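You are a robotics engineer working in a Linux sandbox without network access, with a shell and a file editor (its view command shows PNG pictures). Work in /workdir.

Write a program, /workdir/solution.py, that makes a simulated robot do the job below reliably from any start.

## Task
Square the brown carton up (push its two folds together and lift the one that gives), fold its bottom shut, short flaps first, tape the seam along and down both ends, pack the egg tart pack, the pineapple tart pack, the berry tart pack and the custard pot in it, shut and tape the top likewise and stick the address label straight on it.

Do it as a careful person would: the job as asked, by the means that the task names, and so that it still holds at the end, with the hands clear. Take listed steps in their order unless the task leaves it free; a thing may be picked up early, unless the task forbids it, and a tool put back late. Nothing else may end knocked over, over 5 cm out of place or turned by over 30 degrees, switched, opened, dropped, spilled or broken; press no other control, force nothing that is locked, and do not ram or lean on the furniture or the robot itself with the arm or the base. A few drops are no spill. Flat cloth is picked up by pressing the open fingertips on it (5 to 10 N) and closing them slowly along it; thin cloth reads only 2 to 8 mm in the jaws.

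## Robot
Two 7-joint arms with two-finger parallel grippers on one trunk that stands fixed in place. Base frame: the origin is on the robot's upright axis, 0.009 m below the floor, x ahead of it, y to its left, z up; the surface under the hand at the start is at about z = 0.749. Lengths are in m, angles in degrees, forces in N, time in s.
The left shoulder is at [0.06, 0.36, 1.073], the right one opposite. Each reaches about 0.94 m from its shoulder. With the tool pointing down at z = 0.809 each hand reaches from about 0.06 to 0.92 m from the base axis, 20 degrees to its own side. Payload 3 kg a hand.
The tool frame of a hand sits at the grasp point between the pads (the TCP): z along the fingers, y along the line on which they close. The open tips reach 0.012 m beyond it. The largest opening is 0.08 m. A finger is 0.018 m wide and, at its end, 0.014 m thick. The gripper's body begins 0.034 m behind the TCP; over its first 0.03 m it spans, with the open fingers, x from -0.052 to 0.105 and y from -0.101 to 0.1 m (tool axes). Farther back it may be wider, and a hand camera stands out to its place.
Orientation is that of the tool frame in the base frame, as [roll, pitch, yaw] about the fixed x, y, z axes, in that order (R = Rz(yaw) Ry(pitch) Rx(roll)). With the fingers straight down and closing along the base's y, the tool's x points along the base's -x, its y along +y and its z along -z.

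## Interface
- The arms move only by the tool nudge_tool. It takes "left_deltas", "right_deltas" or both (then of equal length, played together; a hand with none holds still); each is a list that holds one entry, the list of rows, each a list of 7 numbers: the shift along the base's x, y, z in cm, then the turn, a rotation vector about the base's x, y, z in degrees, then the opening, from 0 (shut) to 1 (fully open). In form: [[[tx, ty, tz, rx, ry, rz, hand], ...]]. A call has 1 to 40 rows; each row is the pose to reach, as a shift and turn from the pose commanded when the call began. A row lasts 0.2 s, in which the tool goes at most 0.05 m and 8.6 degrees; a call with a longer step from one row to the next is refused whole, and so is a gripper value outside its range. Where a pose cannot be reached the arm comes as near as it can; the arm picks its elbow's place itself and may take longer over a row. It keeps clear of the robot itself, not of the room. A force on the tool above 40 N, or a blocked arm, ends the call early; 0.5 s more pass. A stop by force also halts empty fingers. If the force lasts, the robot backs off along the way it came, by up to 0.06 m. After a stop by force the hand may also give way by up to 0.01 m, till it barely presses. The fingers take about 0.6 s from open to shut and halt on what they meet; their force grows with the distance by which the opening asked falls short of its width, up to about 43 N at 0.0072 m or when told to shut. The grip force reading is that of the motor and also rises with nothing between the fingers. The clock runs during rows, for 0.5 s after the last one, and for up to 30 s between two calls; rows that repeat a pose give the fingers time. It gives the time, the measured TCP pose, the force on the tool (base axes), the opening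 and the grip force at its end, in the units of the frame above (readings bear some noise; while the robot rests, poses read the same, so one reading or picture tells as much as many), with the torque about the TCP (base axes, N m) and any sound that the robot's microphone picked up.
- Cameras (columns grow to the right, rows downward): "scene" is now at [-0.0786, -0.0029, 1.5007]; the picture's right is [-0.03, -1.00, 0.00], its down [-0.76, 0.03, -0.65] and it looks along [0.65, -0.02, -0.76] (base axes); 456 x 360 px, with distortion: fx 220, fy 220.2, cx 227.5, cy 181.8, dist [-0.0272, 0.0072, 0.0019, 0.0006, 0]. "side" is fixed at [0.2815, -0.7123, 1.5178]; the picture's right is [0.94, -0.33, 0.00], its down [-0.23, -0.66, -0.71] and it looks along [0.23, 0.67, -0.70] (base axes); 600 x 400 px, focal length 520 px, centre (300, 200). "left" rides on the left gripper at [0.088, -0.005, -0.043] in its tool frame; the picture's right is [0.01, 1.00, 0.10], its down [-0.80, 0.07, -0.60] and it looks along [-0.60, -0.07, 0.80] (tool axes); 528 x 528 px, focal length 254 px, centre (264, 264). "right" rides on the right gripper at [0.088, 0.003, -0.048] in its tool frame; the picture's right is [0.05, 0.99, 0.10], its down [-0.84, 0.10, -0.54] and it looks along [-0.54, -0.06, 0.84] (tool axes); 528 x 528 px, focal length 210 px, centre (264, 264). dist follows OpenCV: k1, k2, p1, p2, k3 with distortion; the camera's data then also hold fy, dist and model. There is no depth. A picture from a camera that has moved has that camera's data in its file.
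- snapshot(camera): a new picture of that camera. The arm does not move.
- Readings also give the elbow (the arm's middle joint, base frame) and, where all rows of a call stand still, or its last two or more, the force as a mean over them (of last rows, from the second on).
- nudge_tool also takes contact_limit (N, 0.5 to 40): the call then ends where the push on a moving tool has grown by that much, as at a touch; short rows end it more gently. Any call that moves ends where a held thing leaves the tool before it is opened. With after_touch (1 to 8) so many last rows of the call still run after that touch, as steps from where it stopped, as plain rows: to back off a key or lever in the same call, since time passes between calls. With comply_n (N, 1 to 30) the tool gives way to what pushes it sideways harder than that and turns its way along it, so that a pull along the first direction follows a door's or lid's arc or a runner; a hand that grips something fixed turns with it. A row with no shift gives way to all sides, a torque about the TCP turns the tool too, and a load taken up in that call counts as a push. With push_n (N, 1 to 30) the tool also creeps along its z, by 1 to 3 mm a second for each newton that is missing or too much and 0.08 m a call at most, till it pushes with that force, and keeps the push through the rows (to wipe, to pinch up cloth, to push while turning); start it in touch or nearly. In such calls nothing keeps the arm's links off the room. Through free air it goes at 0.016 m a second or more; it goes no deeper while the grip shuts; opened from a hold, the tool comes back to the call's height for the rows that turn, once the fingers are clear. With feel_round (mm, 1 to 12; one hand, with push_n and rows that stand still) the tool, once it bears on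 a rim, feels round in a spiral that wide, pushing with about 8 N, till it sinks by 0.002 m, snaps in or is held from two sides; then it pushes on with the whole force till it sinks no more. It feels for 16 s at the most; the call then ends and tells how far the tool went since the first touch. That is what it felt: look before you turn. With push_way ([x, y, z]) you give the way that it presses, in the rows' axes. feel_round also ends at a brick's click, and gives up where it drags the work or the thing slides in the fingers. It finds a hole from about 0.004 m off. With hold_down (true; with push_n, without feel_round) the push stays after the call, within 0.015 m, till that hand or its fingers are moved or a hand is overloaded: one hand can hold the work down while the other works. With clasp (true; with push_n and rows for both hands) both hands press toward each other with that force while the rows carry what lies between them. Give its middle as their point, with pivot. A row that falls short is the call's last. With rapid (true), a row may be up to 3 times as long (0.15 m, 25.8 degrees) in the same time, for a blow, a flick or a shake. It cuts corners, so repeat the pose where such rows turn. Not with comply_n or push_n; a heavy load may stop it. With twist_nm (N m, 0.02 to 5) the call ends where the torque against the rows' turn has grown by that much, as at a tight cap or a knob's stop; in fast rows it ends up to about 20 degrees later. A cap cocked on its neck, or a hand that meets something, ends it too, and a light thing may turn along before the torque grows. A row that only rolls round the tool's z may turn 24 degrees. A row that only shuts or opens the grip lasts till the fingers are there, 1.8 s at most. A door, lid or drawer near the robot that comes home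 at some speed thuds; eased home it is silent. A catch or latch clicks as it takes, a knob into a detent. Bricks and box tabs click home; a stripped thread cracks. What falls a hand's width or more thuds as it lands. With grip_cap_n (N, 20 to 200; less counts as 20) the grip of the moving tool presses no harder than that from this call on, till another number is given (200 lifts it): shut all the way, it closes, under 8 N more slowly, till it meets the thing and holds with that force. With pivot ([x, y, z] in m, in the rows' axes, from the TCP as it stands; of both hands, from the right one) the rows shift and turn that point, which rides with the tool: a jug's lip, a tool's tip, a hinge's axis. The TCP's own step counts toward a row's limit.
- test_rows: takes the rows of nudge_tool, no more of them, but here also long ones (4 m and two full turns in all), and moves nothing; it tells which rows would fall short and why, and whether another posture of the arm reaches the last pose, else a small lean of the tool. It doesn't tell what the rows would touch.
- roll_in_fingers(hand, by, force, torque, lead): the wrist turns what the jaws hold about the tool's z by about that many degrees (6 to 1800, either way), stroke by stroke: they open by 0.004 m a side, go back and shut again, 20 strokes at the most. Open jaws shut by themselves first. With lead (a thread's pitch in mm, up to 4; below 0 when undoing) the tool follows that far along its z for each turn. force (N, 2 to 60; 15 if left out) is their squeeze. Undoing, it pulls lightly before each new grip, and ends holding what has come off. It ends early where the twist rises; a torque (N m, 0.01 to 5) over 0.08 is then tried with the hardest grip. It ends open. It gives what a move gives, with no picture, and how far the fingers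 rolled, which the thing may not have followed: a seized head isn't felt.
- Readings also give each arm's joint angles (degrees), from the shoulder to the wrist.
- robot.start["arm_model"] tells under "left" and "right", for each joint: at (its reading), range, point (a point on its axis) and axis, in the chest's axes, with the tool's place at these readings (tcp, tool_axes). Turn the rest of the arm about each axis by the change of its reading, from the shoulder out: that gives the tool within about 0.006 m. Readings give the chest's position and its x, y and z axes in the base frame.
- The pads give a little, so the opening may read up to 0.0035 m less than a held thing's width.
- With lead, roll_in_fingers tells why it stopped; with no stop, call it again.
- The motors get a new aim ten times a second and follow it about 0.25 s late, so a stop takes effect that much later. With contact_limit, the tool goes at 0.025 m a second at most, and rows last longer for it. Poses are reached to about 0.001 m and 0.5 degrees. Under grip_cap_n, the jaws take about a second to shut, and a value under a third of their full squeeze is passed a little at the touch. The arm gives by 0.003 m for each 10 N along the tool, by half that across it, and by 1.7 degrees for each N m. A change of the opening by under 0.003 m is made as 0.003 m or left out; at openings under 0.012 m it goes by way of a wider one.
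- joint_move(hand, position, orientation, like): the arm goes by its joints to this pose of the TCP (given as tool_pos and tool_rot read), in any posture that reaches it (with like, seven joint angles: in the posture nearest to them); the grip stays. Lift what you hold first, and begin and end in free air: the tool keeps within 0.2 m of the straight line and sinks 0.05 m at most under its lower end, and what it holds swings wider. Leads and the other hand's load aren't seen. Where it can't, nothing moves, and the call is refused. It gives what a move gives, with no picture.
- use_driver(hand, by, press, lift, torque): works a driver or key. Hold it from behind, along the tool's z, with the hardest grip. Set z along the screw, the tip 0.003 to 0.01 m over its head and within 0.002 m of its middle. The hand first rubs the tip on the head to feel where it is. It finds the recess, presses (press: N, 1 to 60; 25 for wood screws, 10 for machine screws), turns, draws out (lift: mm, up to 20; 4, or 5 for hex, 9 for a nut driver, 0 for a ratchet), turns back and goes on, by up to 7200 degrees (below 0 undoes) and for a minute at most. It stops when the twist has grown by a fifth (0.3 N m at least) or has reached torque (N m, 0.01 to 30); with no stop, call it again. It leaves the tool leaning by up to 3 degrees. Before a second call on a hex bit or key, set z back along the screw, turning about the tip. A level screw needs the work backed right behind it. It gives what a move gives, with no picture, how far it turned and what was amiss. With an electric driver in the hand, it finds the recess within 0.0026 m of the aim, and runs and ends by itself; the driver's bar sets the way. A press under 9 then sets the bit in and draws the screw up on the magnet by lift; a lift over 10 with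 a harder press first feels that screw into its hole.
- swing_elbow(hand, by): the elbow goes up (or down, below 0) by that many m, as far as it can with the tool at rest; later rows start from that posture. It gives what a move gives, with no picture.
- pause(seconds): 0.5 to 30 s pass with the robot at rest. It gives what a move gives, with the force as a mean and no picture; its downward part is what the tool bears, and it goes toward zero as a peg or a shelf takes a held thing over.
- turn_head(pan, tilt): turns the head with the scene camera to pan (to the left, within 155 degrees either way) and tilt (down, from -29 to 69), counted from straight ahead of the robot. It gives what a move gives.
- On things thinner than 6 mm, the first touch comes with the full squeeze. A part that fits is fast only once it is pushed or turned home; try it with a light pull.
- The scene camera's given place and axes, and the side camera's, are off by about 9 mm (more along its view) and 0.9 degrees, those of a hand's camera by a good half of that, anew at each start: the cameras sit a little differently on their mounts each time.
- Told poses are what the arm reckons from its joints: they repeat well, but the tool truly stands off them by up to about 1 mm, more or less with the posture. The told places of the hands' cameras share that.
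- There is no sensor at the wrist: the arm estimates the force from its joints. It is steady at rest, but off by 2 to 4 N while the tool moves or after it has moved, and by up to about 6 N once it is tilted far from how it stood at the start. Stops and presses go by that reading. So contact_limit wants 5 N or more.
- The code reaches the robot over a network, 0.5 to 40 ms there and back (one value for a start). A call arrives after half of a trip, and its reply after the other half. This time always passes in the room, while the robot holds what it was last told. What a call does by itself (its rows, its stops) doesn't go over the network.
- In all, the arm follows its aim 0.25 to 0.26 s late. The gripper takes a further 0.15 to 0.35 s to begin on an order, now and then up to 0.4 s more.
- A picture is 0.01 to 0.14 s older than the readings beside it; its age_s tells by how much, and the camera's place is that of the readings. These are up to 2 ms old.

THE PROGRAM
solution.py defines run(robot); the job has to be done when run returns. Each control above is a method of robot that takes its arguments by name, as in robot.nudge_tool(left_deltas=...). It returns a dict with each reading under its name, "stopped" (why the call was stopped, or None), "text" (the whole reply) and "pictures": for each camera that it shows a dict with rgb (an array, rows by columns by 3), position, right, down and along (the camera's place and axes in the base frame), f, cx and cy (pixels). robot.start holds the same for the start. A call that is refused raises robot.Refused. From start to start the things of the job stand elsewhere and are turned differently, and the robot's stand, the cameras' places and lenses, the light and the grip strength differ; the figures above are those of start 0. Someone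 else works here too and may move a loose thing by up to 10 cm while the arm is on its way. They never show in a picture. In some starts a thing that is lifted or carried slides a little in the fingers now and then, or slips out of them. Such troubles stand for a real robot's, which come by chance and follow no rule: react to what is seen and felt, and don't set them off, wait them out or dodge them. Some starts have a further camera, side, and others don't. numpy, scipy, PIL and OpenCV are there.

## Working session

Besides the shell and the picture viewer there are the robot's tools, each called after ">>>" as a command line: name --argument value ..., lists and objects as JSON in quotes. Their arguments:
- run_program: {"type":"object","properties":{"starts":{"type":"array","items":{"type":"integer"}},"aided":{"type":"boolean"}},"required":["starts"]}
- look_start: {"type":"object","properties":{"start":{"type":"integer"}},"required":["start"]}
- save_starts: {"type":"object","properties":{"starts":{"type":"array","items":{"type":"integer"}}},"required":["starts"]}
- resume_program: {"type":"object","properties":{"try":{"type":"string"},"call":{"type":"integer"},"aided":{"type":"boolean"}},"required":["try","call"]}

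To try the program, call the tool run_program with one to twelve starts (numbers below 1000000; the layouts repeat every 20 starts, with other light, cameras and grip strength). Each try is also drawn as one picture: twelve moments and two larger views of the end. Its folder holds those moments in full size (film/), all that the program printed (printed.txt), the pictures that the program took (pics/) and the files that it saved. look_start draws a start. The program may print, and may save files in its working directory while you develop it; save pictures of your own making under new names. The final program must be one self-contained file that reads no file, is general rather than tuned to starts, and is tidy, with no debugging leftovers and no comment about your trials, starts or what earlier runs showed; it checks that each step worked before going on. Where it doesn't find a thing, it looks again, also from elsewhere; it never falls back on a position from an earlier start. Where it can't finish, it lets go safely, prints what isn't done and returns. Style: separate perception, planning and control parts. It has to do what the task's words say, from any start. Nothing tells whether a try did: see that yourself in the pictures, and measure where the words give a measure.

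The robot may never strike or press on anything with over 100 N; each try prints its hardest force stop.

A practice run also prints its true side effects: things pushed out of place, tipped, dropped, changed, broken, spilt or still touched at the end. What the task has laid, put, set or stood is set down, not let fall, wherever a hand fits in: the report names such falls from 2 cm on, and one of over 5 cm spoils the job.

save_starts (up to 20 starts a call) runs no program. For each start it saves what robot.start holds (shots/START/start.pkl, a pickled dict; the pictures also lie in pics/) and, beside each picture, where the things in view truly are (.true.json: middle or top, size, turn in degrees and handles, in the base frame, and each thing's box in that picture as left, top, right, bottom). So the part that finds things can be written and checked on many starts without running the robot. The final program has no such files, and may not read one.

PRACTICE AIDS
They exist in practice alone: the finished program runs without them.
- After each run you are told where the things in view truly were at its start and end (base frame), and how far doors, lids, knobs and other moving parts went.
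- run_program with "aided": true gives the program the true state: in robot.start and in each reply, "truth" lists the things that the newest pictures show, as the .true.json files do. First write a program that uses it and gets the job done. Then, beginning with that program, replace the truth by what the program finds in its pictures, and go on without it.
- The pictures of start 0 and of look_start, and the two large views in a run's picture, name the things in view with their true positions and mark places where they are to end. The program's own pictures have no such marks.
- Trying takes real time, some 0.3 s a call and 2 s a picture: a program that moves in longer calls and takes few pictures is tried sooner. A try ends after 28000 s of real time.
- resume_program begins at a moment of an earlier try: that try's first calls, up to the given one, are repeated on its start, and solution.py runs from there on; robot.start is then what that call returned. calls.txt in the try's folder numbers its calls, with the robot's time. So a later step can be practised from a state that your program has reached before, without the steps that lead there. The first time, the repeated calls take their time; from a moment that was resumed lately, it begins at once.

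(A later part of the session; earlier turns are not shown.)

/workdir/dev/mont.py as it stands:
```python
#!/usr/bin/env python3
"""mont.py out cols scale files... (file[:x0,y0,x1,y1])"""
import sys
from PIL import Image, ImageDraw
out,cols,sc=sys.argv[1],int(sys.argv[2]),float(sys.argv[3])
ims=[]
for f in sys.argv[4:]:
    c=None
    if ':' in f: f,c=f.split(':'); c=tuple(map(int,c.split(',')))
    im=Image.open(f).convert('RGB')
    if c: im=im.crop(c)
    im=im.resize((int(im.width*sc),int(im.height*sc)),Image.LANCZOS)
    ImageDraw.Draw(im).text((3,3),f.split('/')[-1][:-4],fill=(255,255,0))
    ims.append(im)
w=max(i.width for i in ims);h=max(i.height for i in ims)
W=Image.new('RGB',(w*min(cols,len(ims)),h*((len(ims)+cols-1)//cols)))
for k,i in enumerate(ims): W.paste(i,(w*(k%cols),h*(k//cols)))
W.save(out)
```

View /workdir/v/a.png

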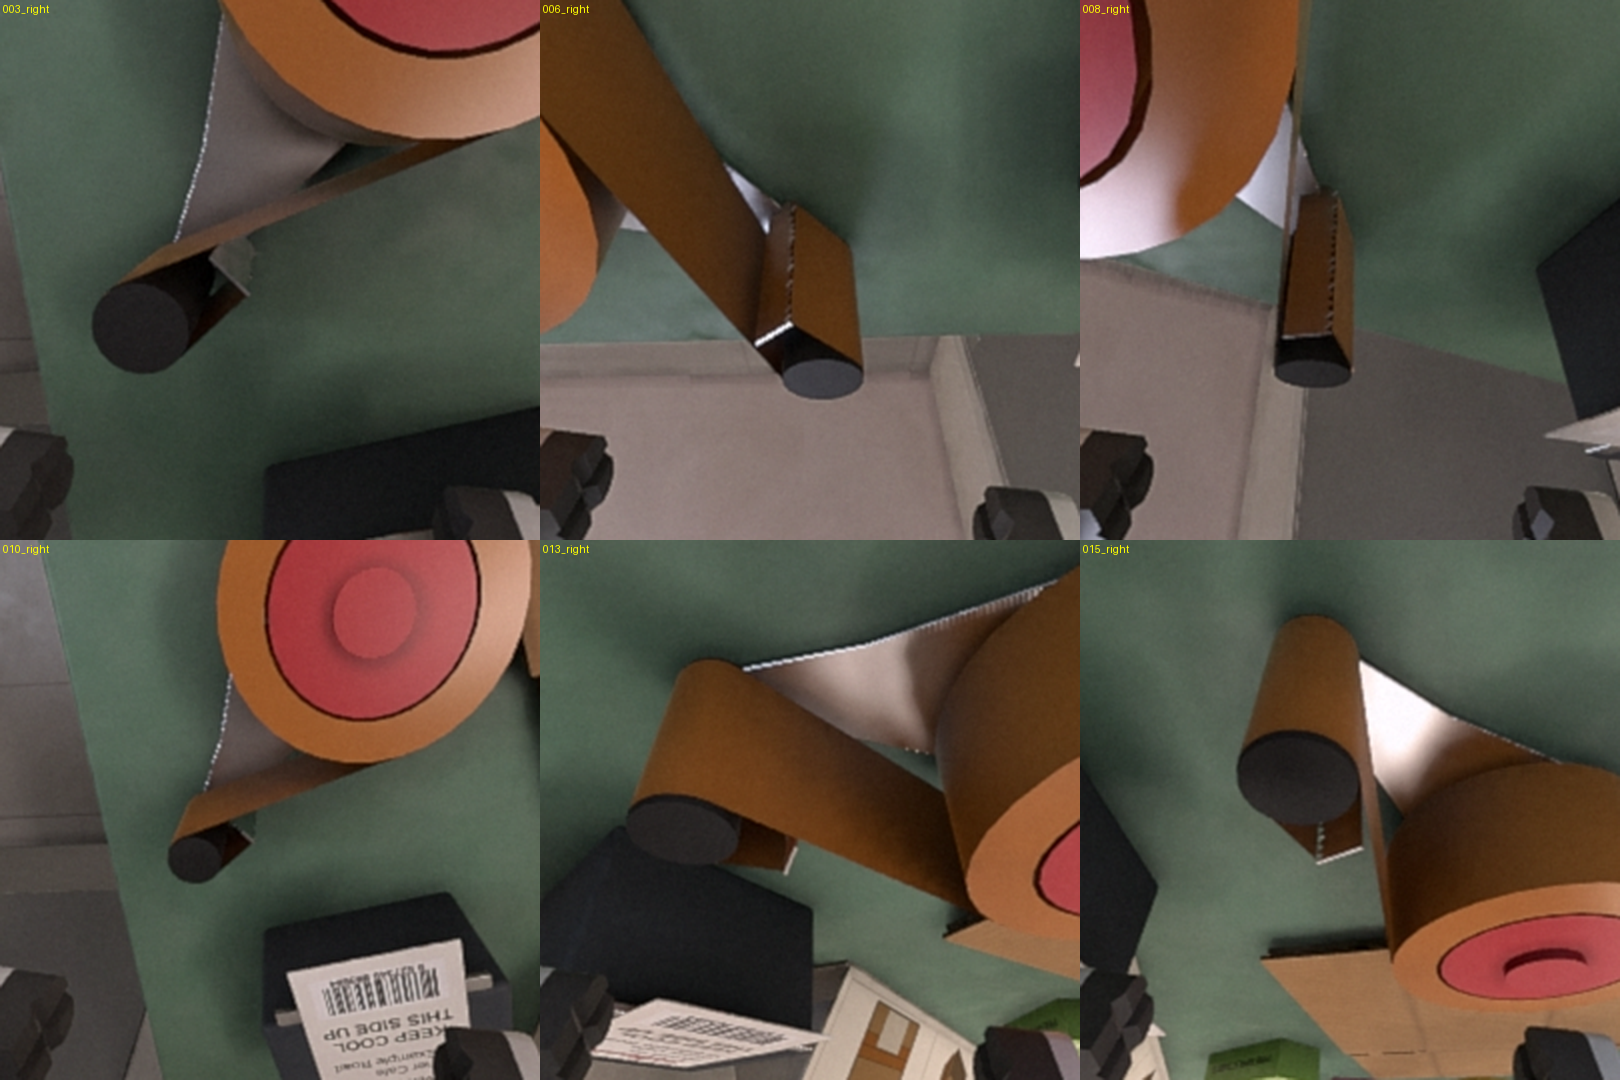

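View /workdir/v/b.png

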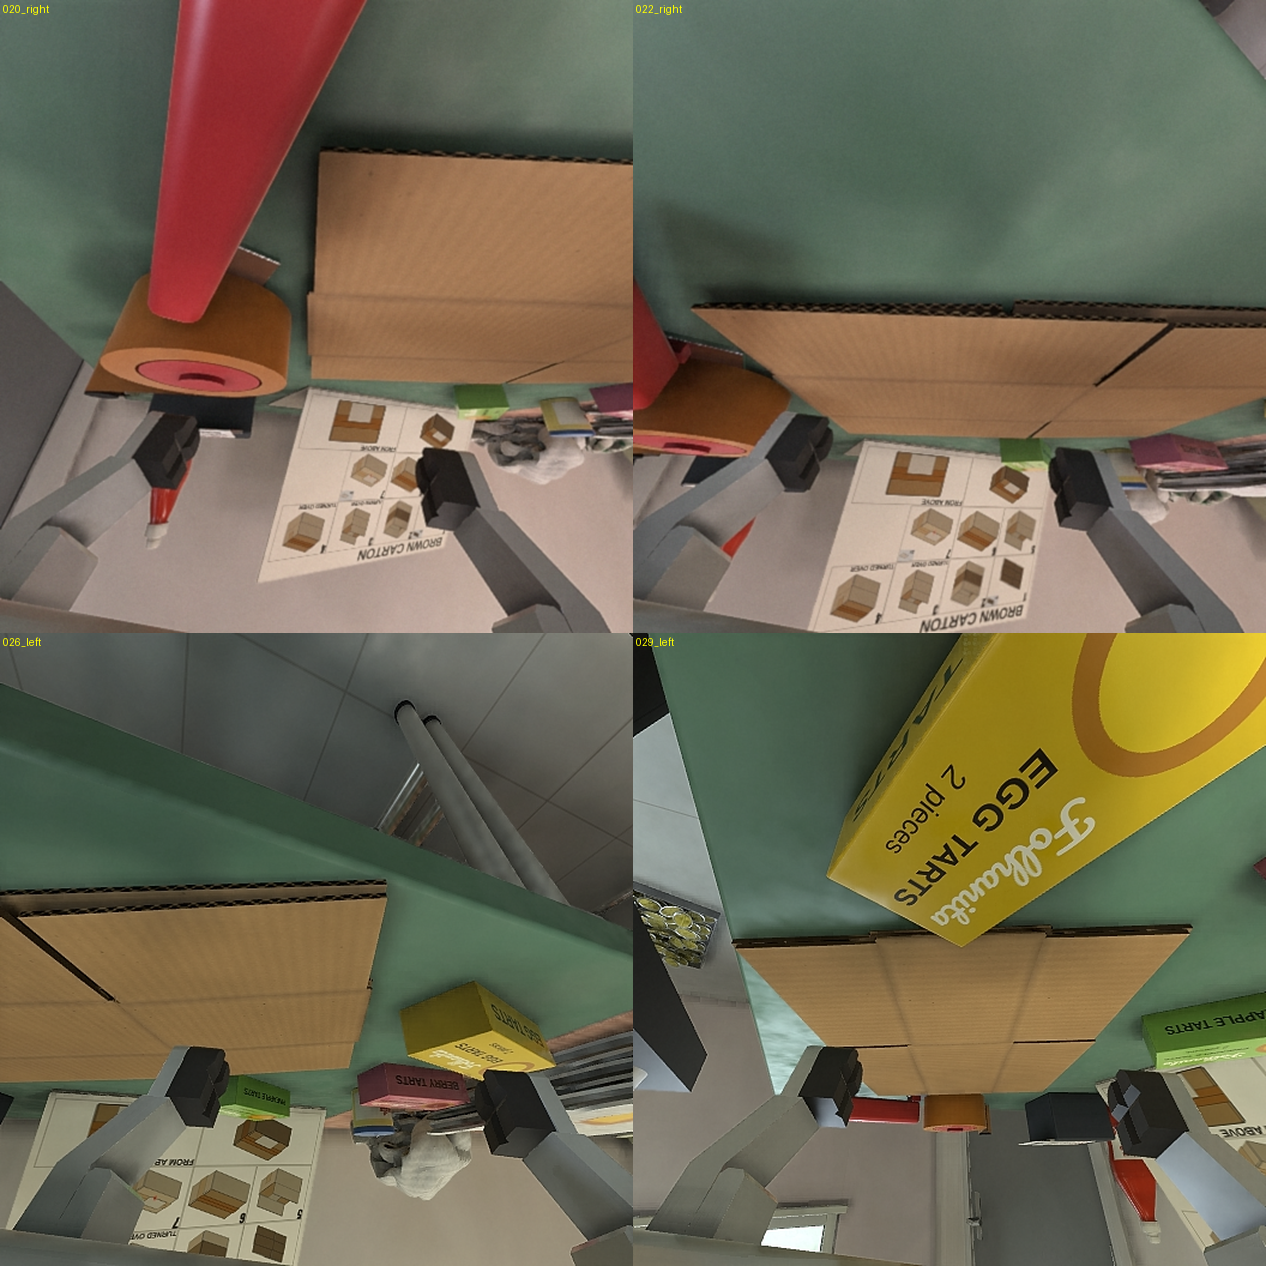

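```bash
cd /workdir; cat > dev/vis.py <<'EOF'
import json, numpy as np, cv2
from PIL import Image
def load(f):
    d=json.load(open(f[:-4]+'.json')); d={k:(np.array(v) if isinstance(v,list) else v) for k,v in d.items()}
    d['rgb']=np.array(Image.open(f).convert('RGB')); return d
def proj(c,P):
    d=np.asarray(P)-c['position']; z=d@c['along']; x=d@c['right']/z; y=d@c['down']/z
    if 'dist' in c:
        k1,k2,p1,p2,k3=c['dist']; r=x*x+y*y; s=1+k1*r+k2*r*r+k3*r**3
        x,y=x*s+2*p1*x*y+p2*(r+2*x*x),y*s+p1*(r+2*y*y)+2*p2*x*y
    u=np.stack([c['cx']+c['f']*x,c['cy']+c.get('fy',c['f'])*y],-1)
    u[z<=0.005]=-1e4
    return u
def rect(c,o,ex,ey,xr,yr,res,grid=0.01):
    xs=np.arange(xr[0],xr[1],res); ys=np.arange(yr[1],yr[0],-res)
    P=np.array(o)+xs[None,:,None]*np.array(ex)+ys[:,None,None]*np.array(ey)
    u=proj(c,P).astype(np.float32)-0.5
    im=cv2.remap(c['rgb'],u[...,0],u[...,1],cv2.INTER_CUBIC)
    if grid:
        for x in np.arange(np.ceil(xr[0]/grid),xr[1]/grid):
            for y in np.arange(np.ceil(yr[0]/grid),yr[1]/grid):
                p=(int(round((x*grid-xr[0])/res)),int(round((yr[1]-y*grid)/res)))
                big=x%5==0 and y%5==0
                cv2.circle(im,p,2 if big else 1,(0,255,255),-1)
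                if big: cv2.putText(im,'%d,%d'%(round(x*grid*1000),round(y*grid*1000)),(p[0]+3,p[1]-3),0,0.35,(255,255,0))
    return im
EOF
python3 -c "
import sys; sys.path.insert(0,'dev')
from vis import *
a=np.radians(-4); ex=[np.cos(a),np.sin(a),0]; ey=[-np.sin(a),np.cos(a),0]
ims=[rect(load('runs/002_start0/pics/014_right.png'),[0.548,-0.327,z],ex,ey,(-0.17,0.17),(-0.08,0.08),0.0003) for z in (0.804,0.79)]
b=np.hstack([rect(load(f),[0.548,-0.327,0.804],ex,ey,(0.085,0.17),(-0.075,0.0),0.0003) for f in ('runs/002_start0/pics/016_right.png','runs/003_start0/pics/003_right.png','runs/003_start0/pics/006_right.png','runs/003_start0/pics/015_right.png')])
Image.fromarray(np.vstack(ims+[b[:,:ims[0].shape[1]]])).save('v/a.png')
"
```

```text
(no output)
```

View /workdir/v/a.png

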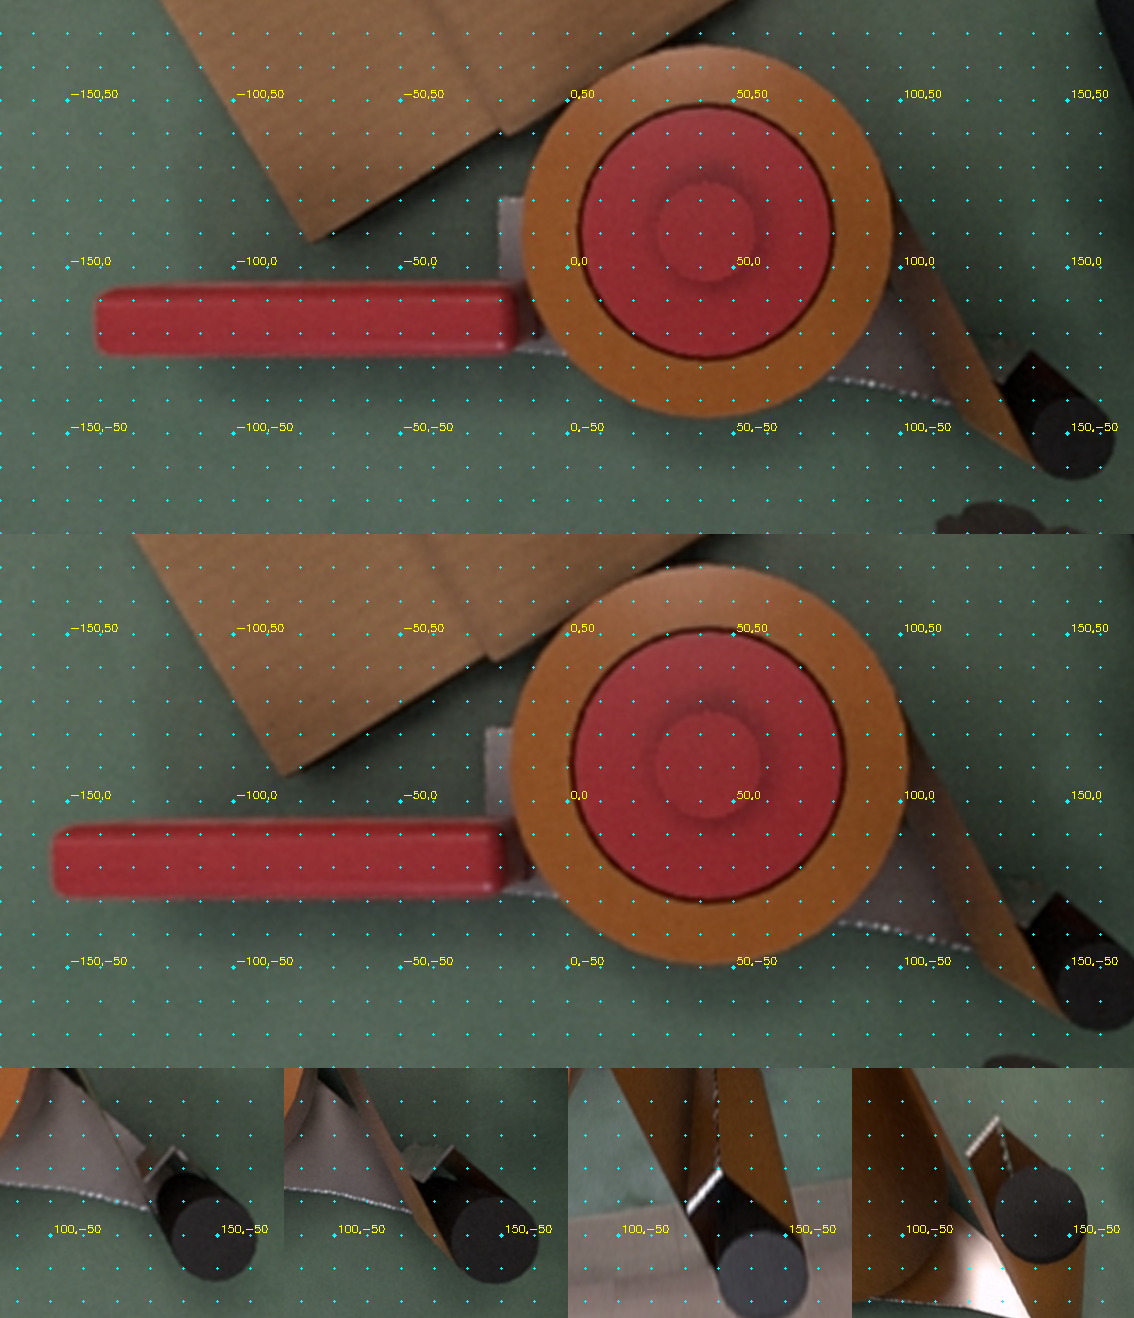

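```bash
cd /workdir
python3 -c "
import sys; sys.path.insert(0,'dev')
from vis import *
ims=[]
for s in range(20):
    T=json.load(open(f'shots/{s}/pics/000_scene.true.json'))['things']
    z=[t for t in T if 'pack' in t['name']][0]['foot_top_z'][0]
    im=rect(load(f'shots/{s}/pics/000_scene.png'),[0,0,z+0.01],[0,-1,0],[1,0,0],(-0.5,0.7),(0.1,1.1),0.003,0)
    cv2.putText(im,str(s),(5,320),0,0.8,(255,255,0),2); ims.append(im)
Image.fromarray(np.vstack([np.hstack(ims[i*5:i*5+5]) for i in range(4)])).save('v/a.png')
"
```

```text
(no output)
```

View /workdir/v/a.png

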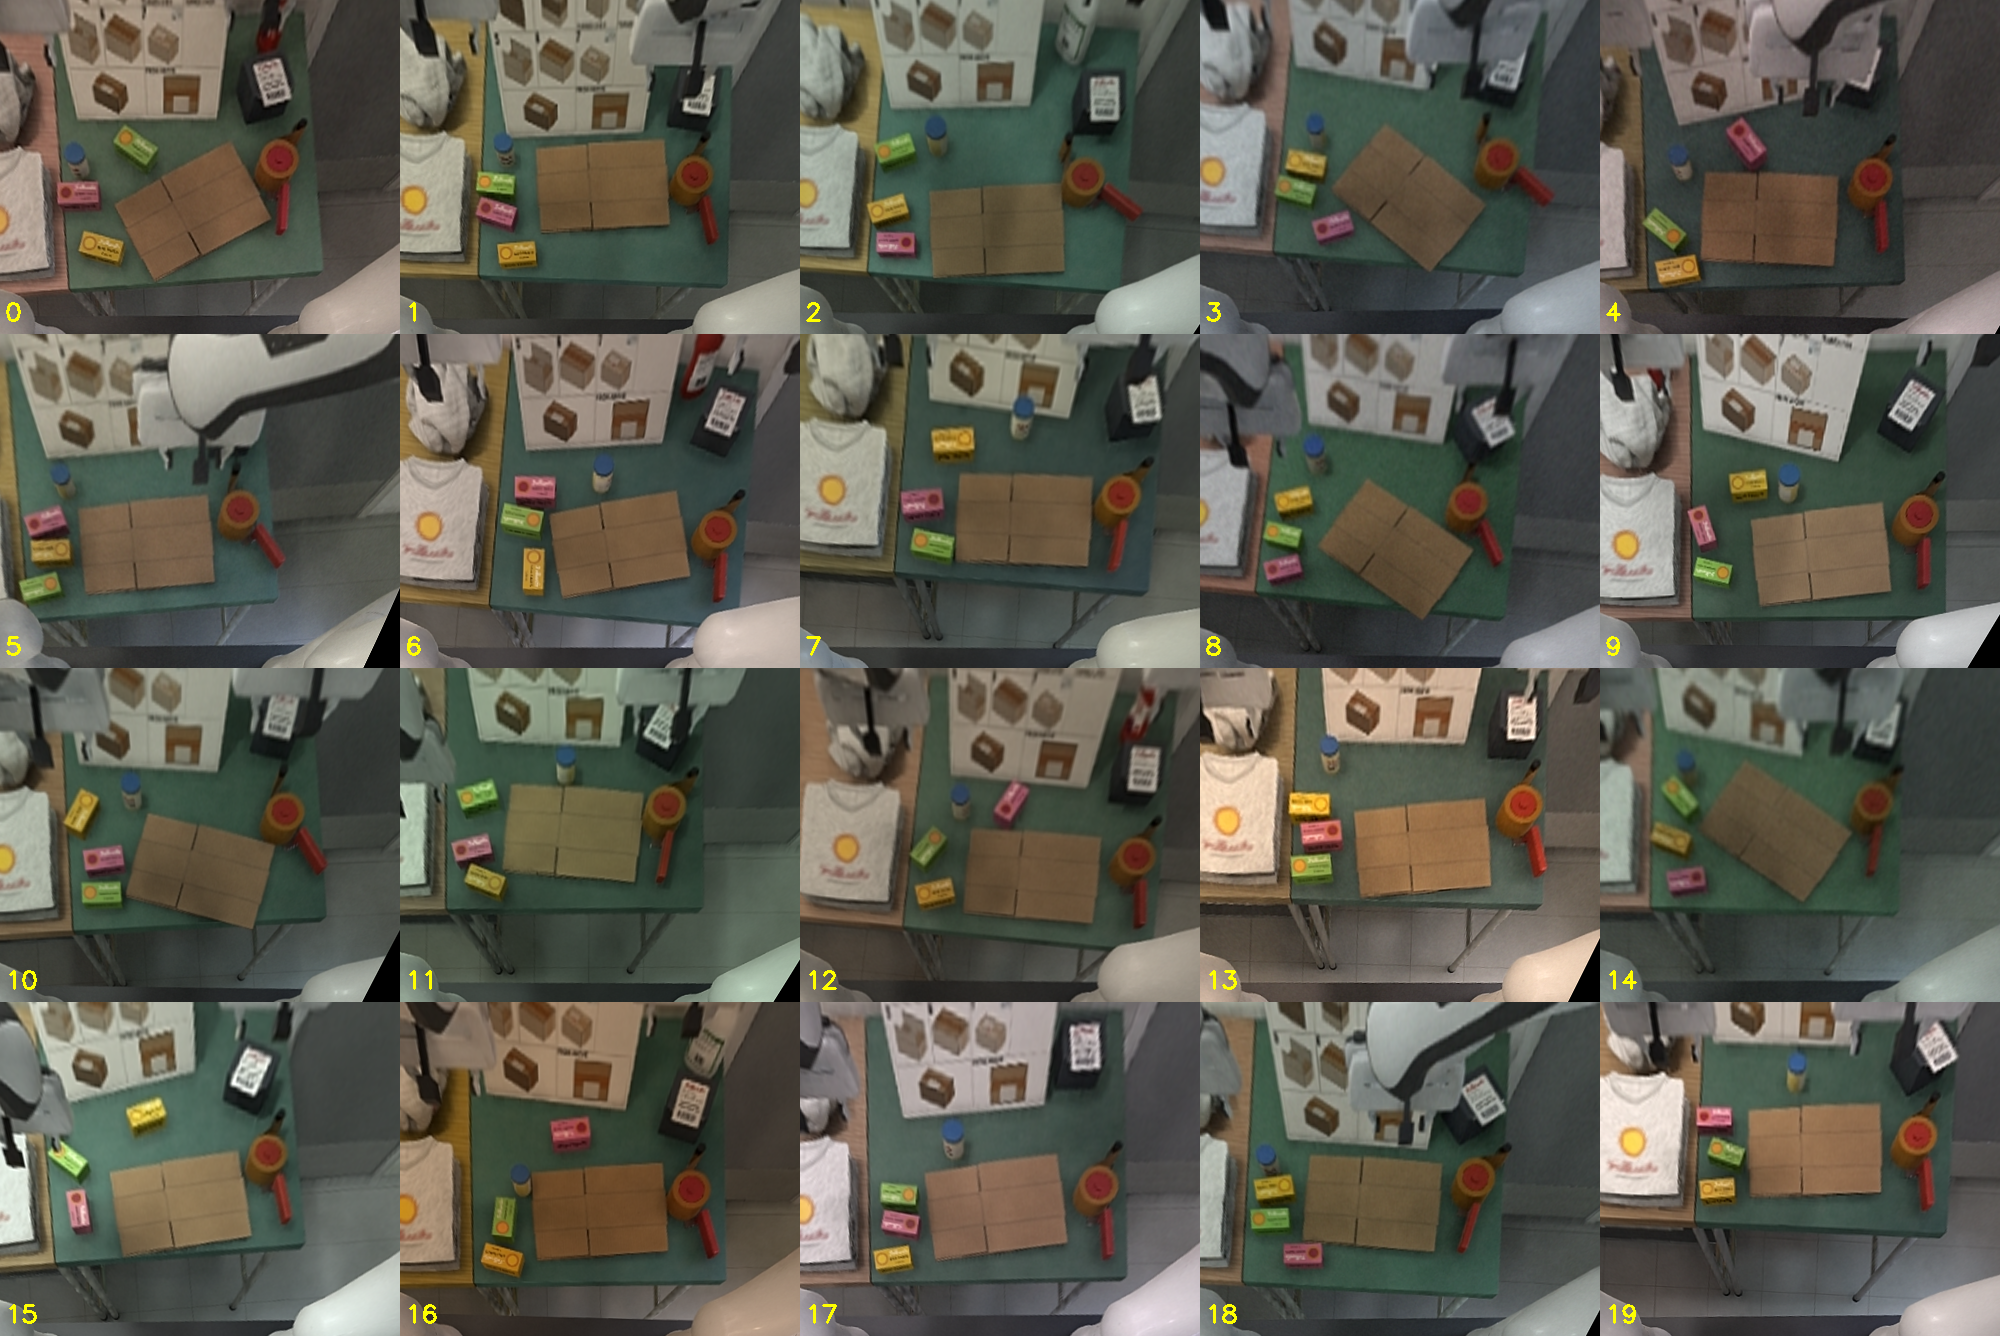

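```bash
cd /workdir; cat > dev/x.py <<'EOF'
"""dev experiment layer"""
import math, time, pickle, json, os
import numpy as np, cv2
from scipy.spatial.transform import Rotation as Rot
np.set_printoptions(precision=4,suppress=True,linewidth=160)
X,Y,Z=np.eye(3)
HANDS=('left','right')
def unit(v):
    v=np.asarray(v,float); return v/np.linalg.norm(v)
def pose(p=(0,0,0),R=np.eye(3)):
    T=np.eye(4); T[:3,:3]=R; T[:3,3]=p; return T
def shift(*p): return pose(p[0] if len(p)==1 else p)
def turn(axis,deg,about=(0,0,0)):
    R=Rot.from_rotvec(unit(axis)*math.radians(deg)).as_matrix(); a=np.asarray(about,float); return pose(a-R@a,R)
def tool(p,z,x):
    z=unit(z); x=np.asarray(x,float); x=unit(x-z*(x@z)); return pose(p,np.column_stack([x,np.cross(z,x),z]))
inv=np.linalg.inv
def at(T,*p): return T[:3,:3]@np.asarray(p[0] if len(p)==1 else p,float)+T[:3,3]
def sind(a): return math.sin(math.radians(a))
def cosd(a): return math.cos(math.radians(a))
def rv(A,B): return Rot.from_matrix(B[:3,:3]@A[:3,:3].T).as_rotvec(degrees=True)
def blend(A,B,t): return pose(A[:3,3]*(1-t)+B[:3,3]*t,Rot.from_rotvec(rv(A,B)*t,degrees=True).as_matrix()@A[:3,:3])
class Bot:
    def __init__(s,robot):
        s.r=robot; s.last=robot.start; s.cmd={}; s.op={}; s.T={}
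        for h in HANDS:
            s.cmd[h]=s.meas(h); s.op[h]=min(0.08,s.last[h+'_gripper_width'])
            if s.last[h+'_grip_force']>8: s.op[h]=0
        for t in robot.start.get('truth',[]): s.T[t['name']]=t
    def meas(s,h): return pose(s.last[h+'_tool_pos'],Rot.from_euler('xyz',s.last[h+'_tool_rot'],degrees=True).as_matrix())
    def F(s,h): return np.array(s.last[h+'_wrist_force'])
    def W(s,h): return s.last[h+'_gripper_width']
    def play(s,rows,**kw):
        n=len(next(iter(rows.values())))
        for i in range(0,n,40):
            a={h+'_deltas':[[[float(x) for x in [*((T[:3,3]-s.cmd[h][:3,3])*100),*rv(s.cmd[h],T),min(1,max(0,s.op[h]/0.08))]] for T in r[i:i+40]]] for h,r in rows.items()}
            s.last=s.r.nudge_tool(**a,**kw)
            extra={k:v for k,v in s.last.items() if not k.startswith(('left_','right_','chest','head','time','text','truth','pict','stopped')) and 'joints allow' not in k}
            if extra: print('   !',extra)
            for h,r in rows.items():
                s.cmd[h]=r[i:i+40][-1]
                e=s.meas(h)[:3,3]-s.cmd[h][:3,3]; ea=np.linalg.norm(rv(s.cmd[h],s.meas(h)))
                if s.last['stopped'] or 'push_n' in kw or 'comply_n' in kw: s.cmd[h]=s.meas(h)
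                elif np.linalg.norm(e)>0.012 or ea>7:
                    print('   ! off',h,e,ea,s.last[h+'_joint angles']); s.cmd[h]=s.meas(h)
            if s.last['stopped']:
                print('   ! stopped',s.last['stopped']); return False
        return True
    def move(s,left=None,right=None,v=0.2,w=40,hold=0,**kw):
        ways={h:([p] if isinstance(p,np.ndarray) else list(p)) for h,p in (('left',left),('right',right)) if p is not None}
        m=max(map(len,ways.values())); rows={h:[] for h in ways}; cur={h:s.cmd[h] for h in ways}
        for k in range(m):
            nx={h:p[min(k,len(p)-1)] for h,p in ways.items()}
            n=max(max(1,math.ceil(np.linalg.norm(nx[h][:3,3]-cur[h][:3,3])/(v*0.2)-1e-6),math.ceil(np.linalg.norm(rv(cur[h],nx[h]))/(w*0.2)-1e-6)) for h in ways)
            for h in ways: rows[h]+=[blend(cur[h],nx[h],i/n) for i in range(1,n+1)]
            cur=nx
        for h in ways: rows[h]+=[cur[h]]*hold
        return s.play(rows,**kw)
    def go(s,h,p,**kw): return s.move(**{h:p},**kw)
    def grip(s,left=None,right=None,**kw):
        rows={}
        for h,o in (('left',left),('right',right)):
            if o is not None: s.op[h]=o; rows[h]=[s.cmd[h]]*2
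        return s.play(rows,**kw)
    def jmove(s,h,T,like=None):
        s.last=s.r.joint_move(hand=h,position=T[:3,3].tolist(),orientation=Rot.from_matrix(T[:3,:3]).as_euler('xyz',degrees=True).tolist(),**({'like':list(map(float,like))} if like is not None else {})); s.cmd[h]=T
    def snap(s,*cams):
        s.seen={}; out=[]
        for c in cams or ('side',):
            r=s.r.snapshot(camera=c); out.append(r['pictures'][c])
            for t in r.get('truth',[]): s.T[t['name']]=t; s.seen[t['name']]=t
        return out
    def say(s,tag,*cams):
        if cams: s.snap(*cams); T=s.seen
        else:
            T={t['name']:t for t in s.last.get('truth',[])}; s.T.update(T)
        a=' '.join(''.join(w[0] if w!='back' else 'k' for w in n.split()[2:])+'=%g'%t['now'] for n,t in sorted(T.items()) if 'now' in t)
        c=T.get('brown carton'); 
        print(tag,'t',s.last['time_s'],'FL',s.F('left'),'FR',s.F('right'),a,(c['centre'],c.get('yaw'),c.get('tilt')) if c else '')
EOF
cat > solution.py <<'EOF'
import sys; sys.path.insert(0,'/workdir/dev')
from x import *
def run(robot):
    b=Bot(robot); c=b.T['brown carton']
    C=pose([*c['centre'][:2],c['foot_top_z'][0]])@turn(Z,c['yaw'])
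    def L(u,z,lean): return C@shift(u,0,z)@turn(Y,-lean)@tool([0,0,0],-Z,-X)@shift(0.009,0,-0.012)
    def R(u,z,lean): return C@shift(u,0,z)@turn(Y,lean)@tool([0,0,0],-Z,X)@shift(0.009,0,-0.012)
    b.op={'left':0.05,'right':0.05}
    b.move(L(-0.135,0.15,10),R(0.295,0.15,0))
    b.move(L(-0.135,0.002,10),R(0.295,0.002,0),v=0.1)
    b.say('down','side','scene','left','right')
    b.move(L(-0.122,0.002,10),v=0.03)
    for u in (0.286,0.283,0.281,0.279,0.277):
        b.move(right=R(u,0.002,0),v=0.03,hold=2); b.say(u)
    b.say('p','side')
    for a in (5,10,20,30,45,60,70,80,90):
        b.move(right=R(0.12+0.159*cosd(a),0.16*sind(a)-0.004,0),v=0.04,hold=2); b.say(a)
        if a in (20,60,90): b.say(a,'side','scene')
    b.move(right=R(0.16,0.15,0),v=0.04,hold=2); b.say('back','side')
    b.move(right=R(0.26,0.25,0),v=0.1,hold=2); b.say('back','side')
    b.last=robot.pause(seconds=10); b.say('later','side')
EOF
```

```text
(no output)
```

>>> run_program --starts '[4]' --aided true

```text
start 4: the program ran to its end; ended at 44 s after 34 calls; force stops 1, the hardest at 40 N; side effects: the hand isn't clear of order carton; picture: runs/004_start4/film.png
truly, at the start (base frame, m): brown carton middle [0.45, 0.073, 0.744], turned -92.0 degrees; egg tart pack middle [0.281, 0.254, 0.759], turned 102.0 degrees; brown carton inside top [0.405, 0.074, 0.825], turned -92.0 degrees; pineapple tart pack middle [0.394, 0.292, 0.759], turned 51.0 degrees; berry tart pack middle [0.653, 0.063, 0.759], turned -141.0 degrees; custard pot middle [0.586, 0.25, 0.77], turned -138.0 degrees; address label middle [0.822, -0.248, 0.817], turned -107.0 degrees; brown carton back wall middle [0.445, -0.087, 0.753], turned to 178.0 degrees (shut 90.0, open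 0.0); brown carton back top flap middle [0.536, -0.09, 0.753], turned to 0.0 degrees (shut 90.0, open 0.0); brown carton right wall middle [0.443, -0.127, 0.746], turned to 2.0 degrees (shut 90.0, open 0.0); brown carton back bottom flap middle [0.353, -0.084, 0.753], turned to 0.0 degrees (shut 90.0, open 0.0); brown carton right bottom flap middle [0.356, -0.124, 0.746], turned to -0.0 degrees (shut 90.0, open 0.0); brown carton front top flap middle [0.541, 0.07, 0.744], turned to 0.0 degrees (shut 90.0, open 0.0); brown carton left top flap middle [0.539, 0.11, 0.75], turned to 0.0 degrees (shut 90.0, open 0.0); brown carton left wall middle [0.451, 0.113, 0.75], turned to 2.0 degrees (shut 90.0, open 0.0); folded white t-shirt middle [0.446, 0.533, 0.791], turned -87.0 degrees
truly, at the end (base frame, m): brown carton middle [0.45, 0.075, 0.744], turned -92.0 degrees; egg tart pack middle [0.281, 0.254, 0.759], turned 102.0 degrees; brown carton inside top [0.406, 0.076, 0.825], turned -92.0 degrees; pineapple tart pack middle [0.394, 0.292, 0.759], turned 51.0 degrees; berry tart pack middle [0.653, 0.063, 0.759], turned -141.0 degrees; custard pot middle [0.586, 0.25, 0.77], turned -138.0 degrees; address label middle [0.822, -0.248, 0.817], turned -107.0 degrees; brown carton left wall middle [0.451, 0.115, 0.75], turned to 2.0 degrees (shut 90.0, open 0.0); brown carton left bottom flap middle [0.364, 0.118, 0.75], turned to 0.0 degrees (shut 90.0, open 0.0); brown carton left top flap middle [0.539, 0.112, 0.75], turned to 0.0 degrees (shut 90.0, open 0.0); brown carton front bottom flap middle [0.359, 0.078, 0.744], turned to 0.0 degrees (shut 90.0, open 0.0); brown carton front top flap middle [0.541, 0.072, 0.744], turned to 0.0 degrees (shut 90.0, open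 0.0); brown carton right wall middle [0.443, -0.125, 0.746], turned to 2.0 degrees (shut 90.0, open 0.0); red tape gun middle [0.502, -0.31, 0.771], turned 4.0 degrees; brown carton back wall middle [0.445, -0.085, 0.753], turned to 178.0 degrees (shut 90.0, open 0.0); brown carton right bottom flap middle [0.356, -0.122, 0.746], turned to -0.0 degrees (shut 90.0, open 0.0)
truly, parts that move: brown carton back wall turns from 90 (shut) to 0 (open) degrees: 178 at the start, 178 to 178 on the way, 178 at the end; brown carton back top flap turns from 90 (shut) to 0 (open) degrees: 0 at the start, 0 to 0 on the way, 0 at the end; brown carton right wall turns from 90 (shut) to 0 (open) degrees: 2 at the start, 2 to 2 on the way, 2 at the end; brown carton back bottom flap turns from 90 (shut) to 0 (open) degrees: 0 at the start, 0 to 0 on the way, 0 at the end; brown carton right bottom flap turns from 90 (shut) to 0 (open) degrees: -0 at the start, -0 to -0 on the way, -0 at the end; brown carton front top flap turns from 90 (shut) to 0 (open) degrees: 0 at the start, 0 to 0 on the way, 0 at the end; brown carton left top flap turns from 90 (shut) to 0 (open) degrees: 0 at the start, 0 to 0 on the way, 0 at the end; brown carton left wall turns from 90 (shut) to 0 (open) degrees: 2 at the start, 2 to 2 on the way, 2 at the end
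tf=0 kw=178 lbf=0 ltf=0 lw=2 rbf=-0 rtf=-0 rw=2 ([0.45, 0.075, 0.744], -92.0, 0)
   ! {'stops so far': '1, the hardest at 40 N'}
10 t 15.3 FL [-0.6  1.4  6. ] FR [ 1.9 -2.  -0.4] ktf=0 kw=178 lbf=0 ltf=0 lw=2 rbf=-0 rtf=-0 rw=2 ([0.45, 0.075, 0.744], -92.0, 0)
   ! {'stops so far': '1, the hardest at 40 N'}
20 t 17.1 FL [-0.3  1.3  5.4] FR [ 0.7 -1.5 -0.4] ktf=0 kw=178 lbf=0 ltf=0 lw=2 rbf=-0 rtf=-0 rw=2 ([0.45, 0.075, 0.744], -92.0, 0)
20 t 17.1 FL [-0.3  1.3  5.4] FR [ 0.7 -1.5 -0.4] ktf=0 kw=178 lbf=0 ltf=0 lw=2 rbf=-0 rtf=-0 rw=2 ([0.45, 0.075, 0.744], -92.0, 0)
   ! {'stops so far': '1, the hardest at 40 N'}
30 t 18.9 FL [-0.4  1.1  5.5] FR [ 1.9 -1.4 -1.1] kw=178 fbf=0 lbf=0 ltf=0 lw=2 rbf=-0 rtf=-0 rw=2 ([0.45, 0.075, 0.744], -92.0, 0)
   ! {'stops so far': '1, the hardest at 40 N'}
45 t 21.0 FL [-0.4  0.5  5.7] FR [ 0.1 -1.3  0.4] kw=178 fbf=0 ftf=0 lbf=0 ltf=0 lw=2 rbf=-0 rtf=-0 rw=2 ([0.45, 0.075, 0.744], -92.0, 0)
   ! {'stops so far': '1, the hardest at 40 N'}
60 t 23.1 FL [-0.5  0.7  5.6] FR [ 1.6 -3.1  0.5] kw=178 fbf=0 ftf=0 lbf=0 ltf=0 lw=2 rbf=-0 rtf=-0 rw=2 ([0.45, 0.075, 0.744], -92.0, 0)
60 t 23.1 FL [-0.5  0.7  5.6] FR [ 1.6 -3.1  0.5] ktf=0 kw=178 fbf=0 ftf=0 lbf=0 ltf=0 lw=2 rbf=-0 rtf=-0 rw=2 ([0.45, 0.075, 0.744], -92.0, 0)
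   ! {'stops so far': '1, the hardest at 40 N'}
70 t 24.9 FL [-0.4  0.7  5.6] FR [ 0.5 -1.6  1.2] kbf=0 ktf=0 kw=178 fbf=0 ftf=0 lbf=0 ltf=0 lw=2 rbf=-0 rw=2 ([0.45, 0.075, 0.744], -92.0, 0)
   ! {'stops so far': '1, the hardest at 40 N'}
80 t 26.7 FL [-0.4  0.7  5.6] FR [ 1.2 -1.7  1.1] kbf=0 ktf=0 kw=178 fbf=0 ftf=0 lbf=0 ltf=0 lw=2 rtf=-0 rw=2 ([0.45, 0.075, 0.744], -92.0, 0)
   ! {'stops so far': '1, the hardest at 40 N'}
90 t 28.4 FL [-0.6  0.4  5.8] FR [ 1.4 -2.8  0.3] kbf=0 ktf=0 kw=178 fbf=0 ftf=0 lbf=0 ltf=0 lw=2 rtf=-0 rw=2 ([0.45, 0.075, 0.744], -92.0, 0)
90 t 28.4 FL [-0.6  0.4  5.8] FR [ 1.4 -2.8  0.3] kbf=0 ktf=0 kw=178 fbf=0 ftf=0 lbf=0 ltf=0 lw=2 rw=2 ([0.45, 0.075, 0.744], -92.0, 0)
   ! {'stops so far': '1, the hardest at 40 N'}
back t 30.6 FL [-0.5  0.6  5.6] FR [ 1.3 -2.6 -0.3] kbf=0 ktf=0 kw=178 fbf=0 ftf=0 lbf=0 ltf=0 lw=2 rtf=-0 rw=2 ([0.45, 0.075, 0.744], -92.0, 0)
   ! {'stops so far': '1, the hardest at 40 N'}
back t 33.2 FL [-0.6  1.   6.1] FR [ 1.  -3.3 -0.1] kw=178 fbf=0 ftf=0 lbf=0 ltf=0 lw=2 rbf=-0 rtf=-0 rw=2 ([0.45, 0.075, 0.744], -92.0, 0)
later t 43.8 FL [-0.7  1.   5.8] FR [ 1.1 -3.3 -0.1] kw=178 fbf=0 ftf=0 lbf=0 ltf=0 lw=2 rbf=-0 rtf=-0 rw=2 ([0.45, 0.075, 0.744], -92.0, 0)
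```

```bash
cd /workdir; P=$(ls -d runs/* | tail -1); head -16 $P/printed.txt | cut -c1-200; dev/mont.py v/a.png 2 1.2 $(ls $P/pics/*.png | tail -n +5 | head -4)
```

```text
   ! {'stops so far': '1, the hardest at 40 N'}
   ! stopped stopped in row 8 (left hand): the force on the tool passed its limit at 40 N (the readings are from after the stop); the commanded pose is now the measured one
down t 5.5 FL [ 0.7 -0.8  3.8] FR [1.2 0.  1.8] kbf=0 ktf=0 kw=178 lbf=0 ltf=0 lw=2 rbf=-0 rtf=-0 rw=2 ([0.45, 0.073, 0.744], -92.0, 0)
   ! {'stops so far': '1, the hardest at 40 N'}
   ! {'stops so far': '1, the hardest at 40 N'}
0.286 t 8.1 FL [-0.4  3.4  5.7] FR [ 0.6 -0.3  2.1] kw=178 ftf=0 lbf=0 ltf=0 lw=2 rbf=-0 rtf=-0 rw=2 ([0.45, 0.073, 0.744], -92.0, 0)
   ! {'stops so far': '1, the hardest at 40 N'}
0.283 t 9.2 FL [-0.5  3.5  5.7] FR [ 0.9 -1.6  0.4] kbf=0 kw=178 lbf=0 ltf=0 lw=2 rbf=-0 rtf=-0 rw=2 ([0.45, 0.073, 0.744], -92.0, 0)
   ! {'stops so far': '1, the hardest at 40 N'}
0.281 t 10.4 FL [-0.5  3.6  5.6] FR [ 0.8 -1.8  0.3] ktf=0 kw=178 lbf=0 ltf=0 lw=2 rbf=-0 rtf=-0 rw=2 ([0.45, 0.073, 0.744], -92.0, 0)
   ! {'stops so far': '1, the hardest at 40 N'}
0.279 t 11.5 FL [-0.6  3.4  5.7] FR [ 1.1 -2.7  0. ] kbf=0 kw=178 lbf=0 ltf=0 lw=2 rbf=-0 rtf=-0 rw=2 ([0.45, 0.073, 0.744], -92.0, 0)
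   ! {'stops so far': '1, the hardest at 40 N'}
0.277 t 12.6 FL [-0.5  3.5  5.7] FR [ 1.4 -2.   0.3] kbf=0 kw=178 lbf=0 ltf=0 lw=2 rbf=-0 rtf=-0 rw=2 ([0.45, 0.075, 0.744], -92.0, 0)
p t 12.6 FL [-0.5  3.5  5.7] FR [ 1.4 -2.   0.3] kbf=0 kw=178 lbf=0 ltf=0 lw=2 rbf=-0 rtf=-0 rw=2 ([0.45, 0.075, 0.744], -92.0, 0)
   ! {'stops so far': '1, the hardest at 40 N'}
```

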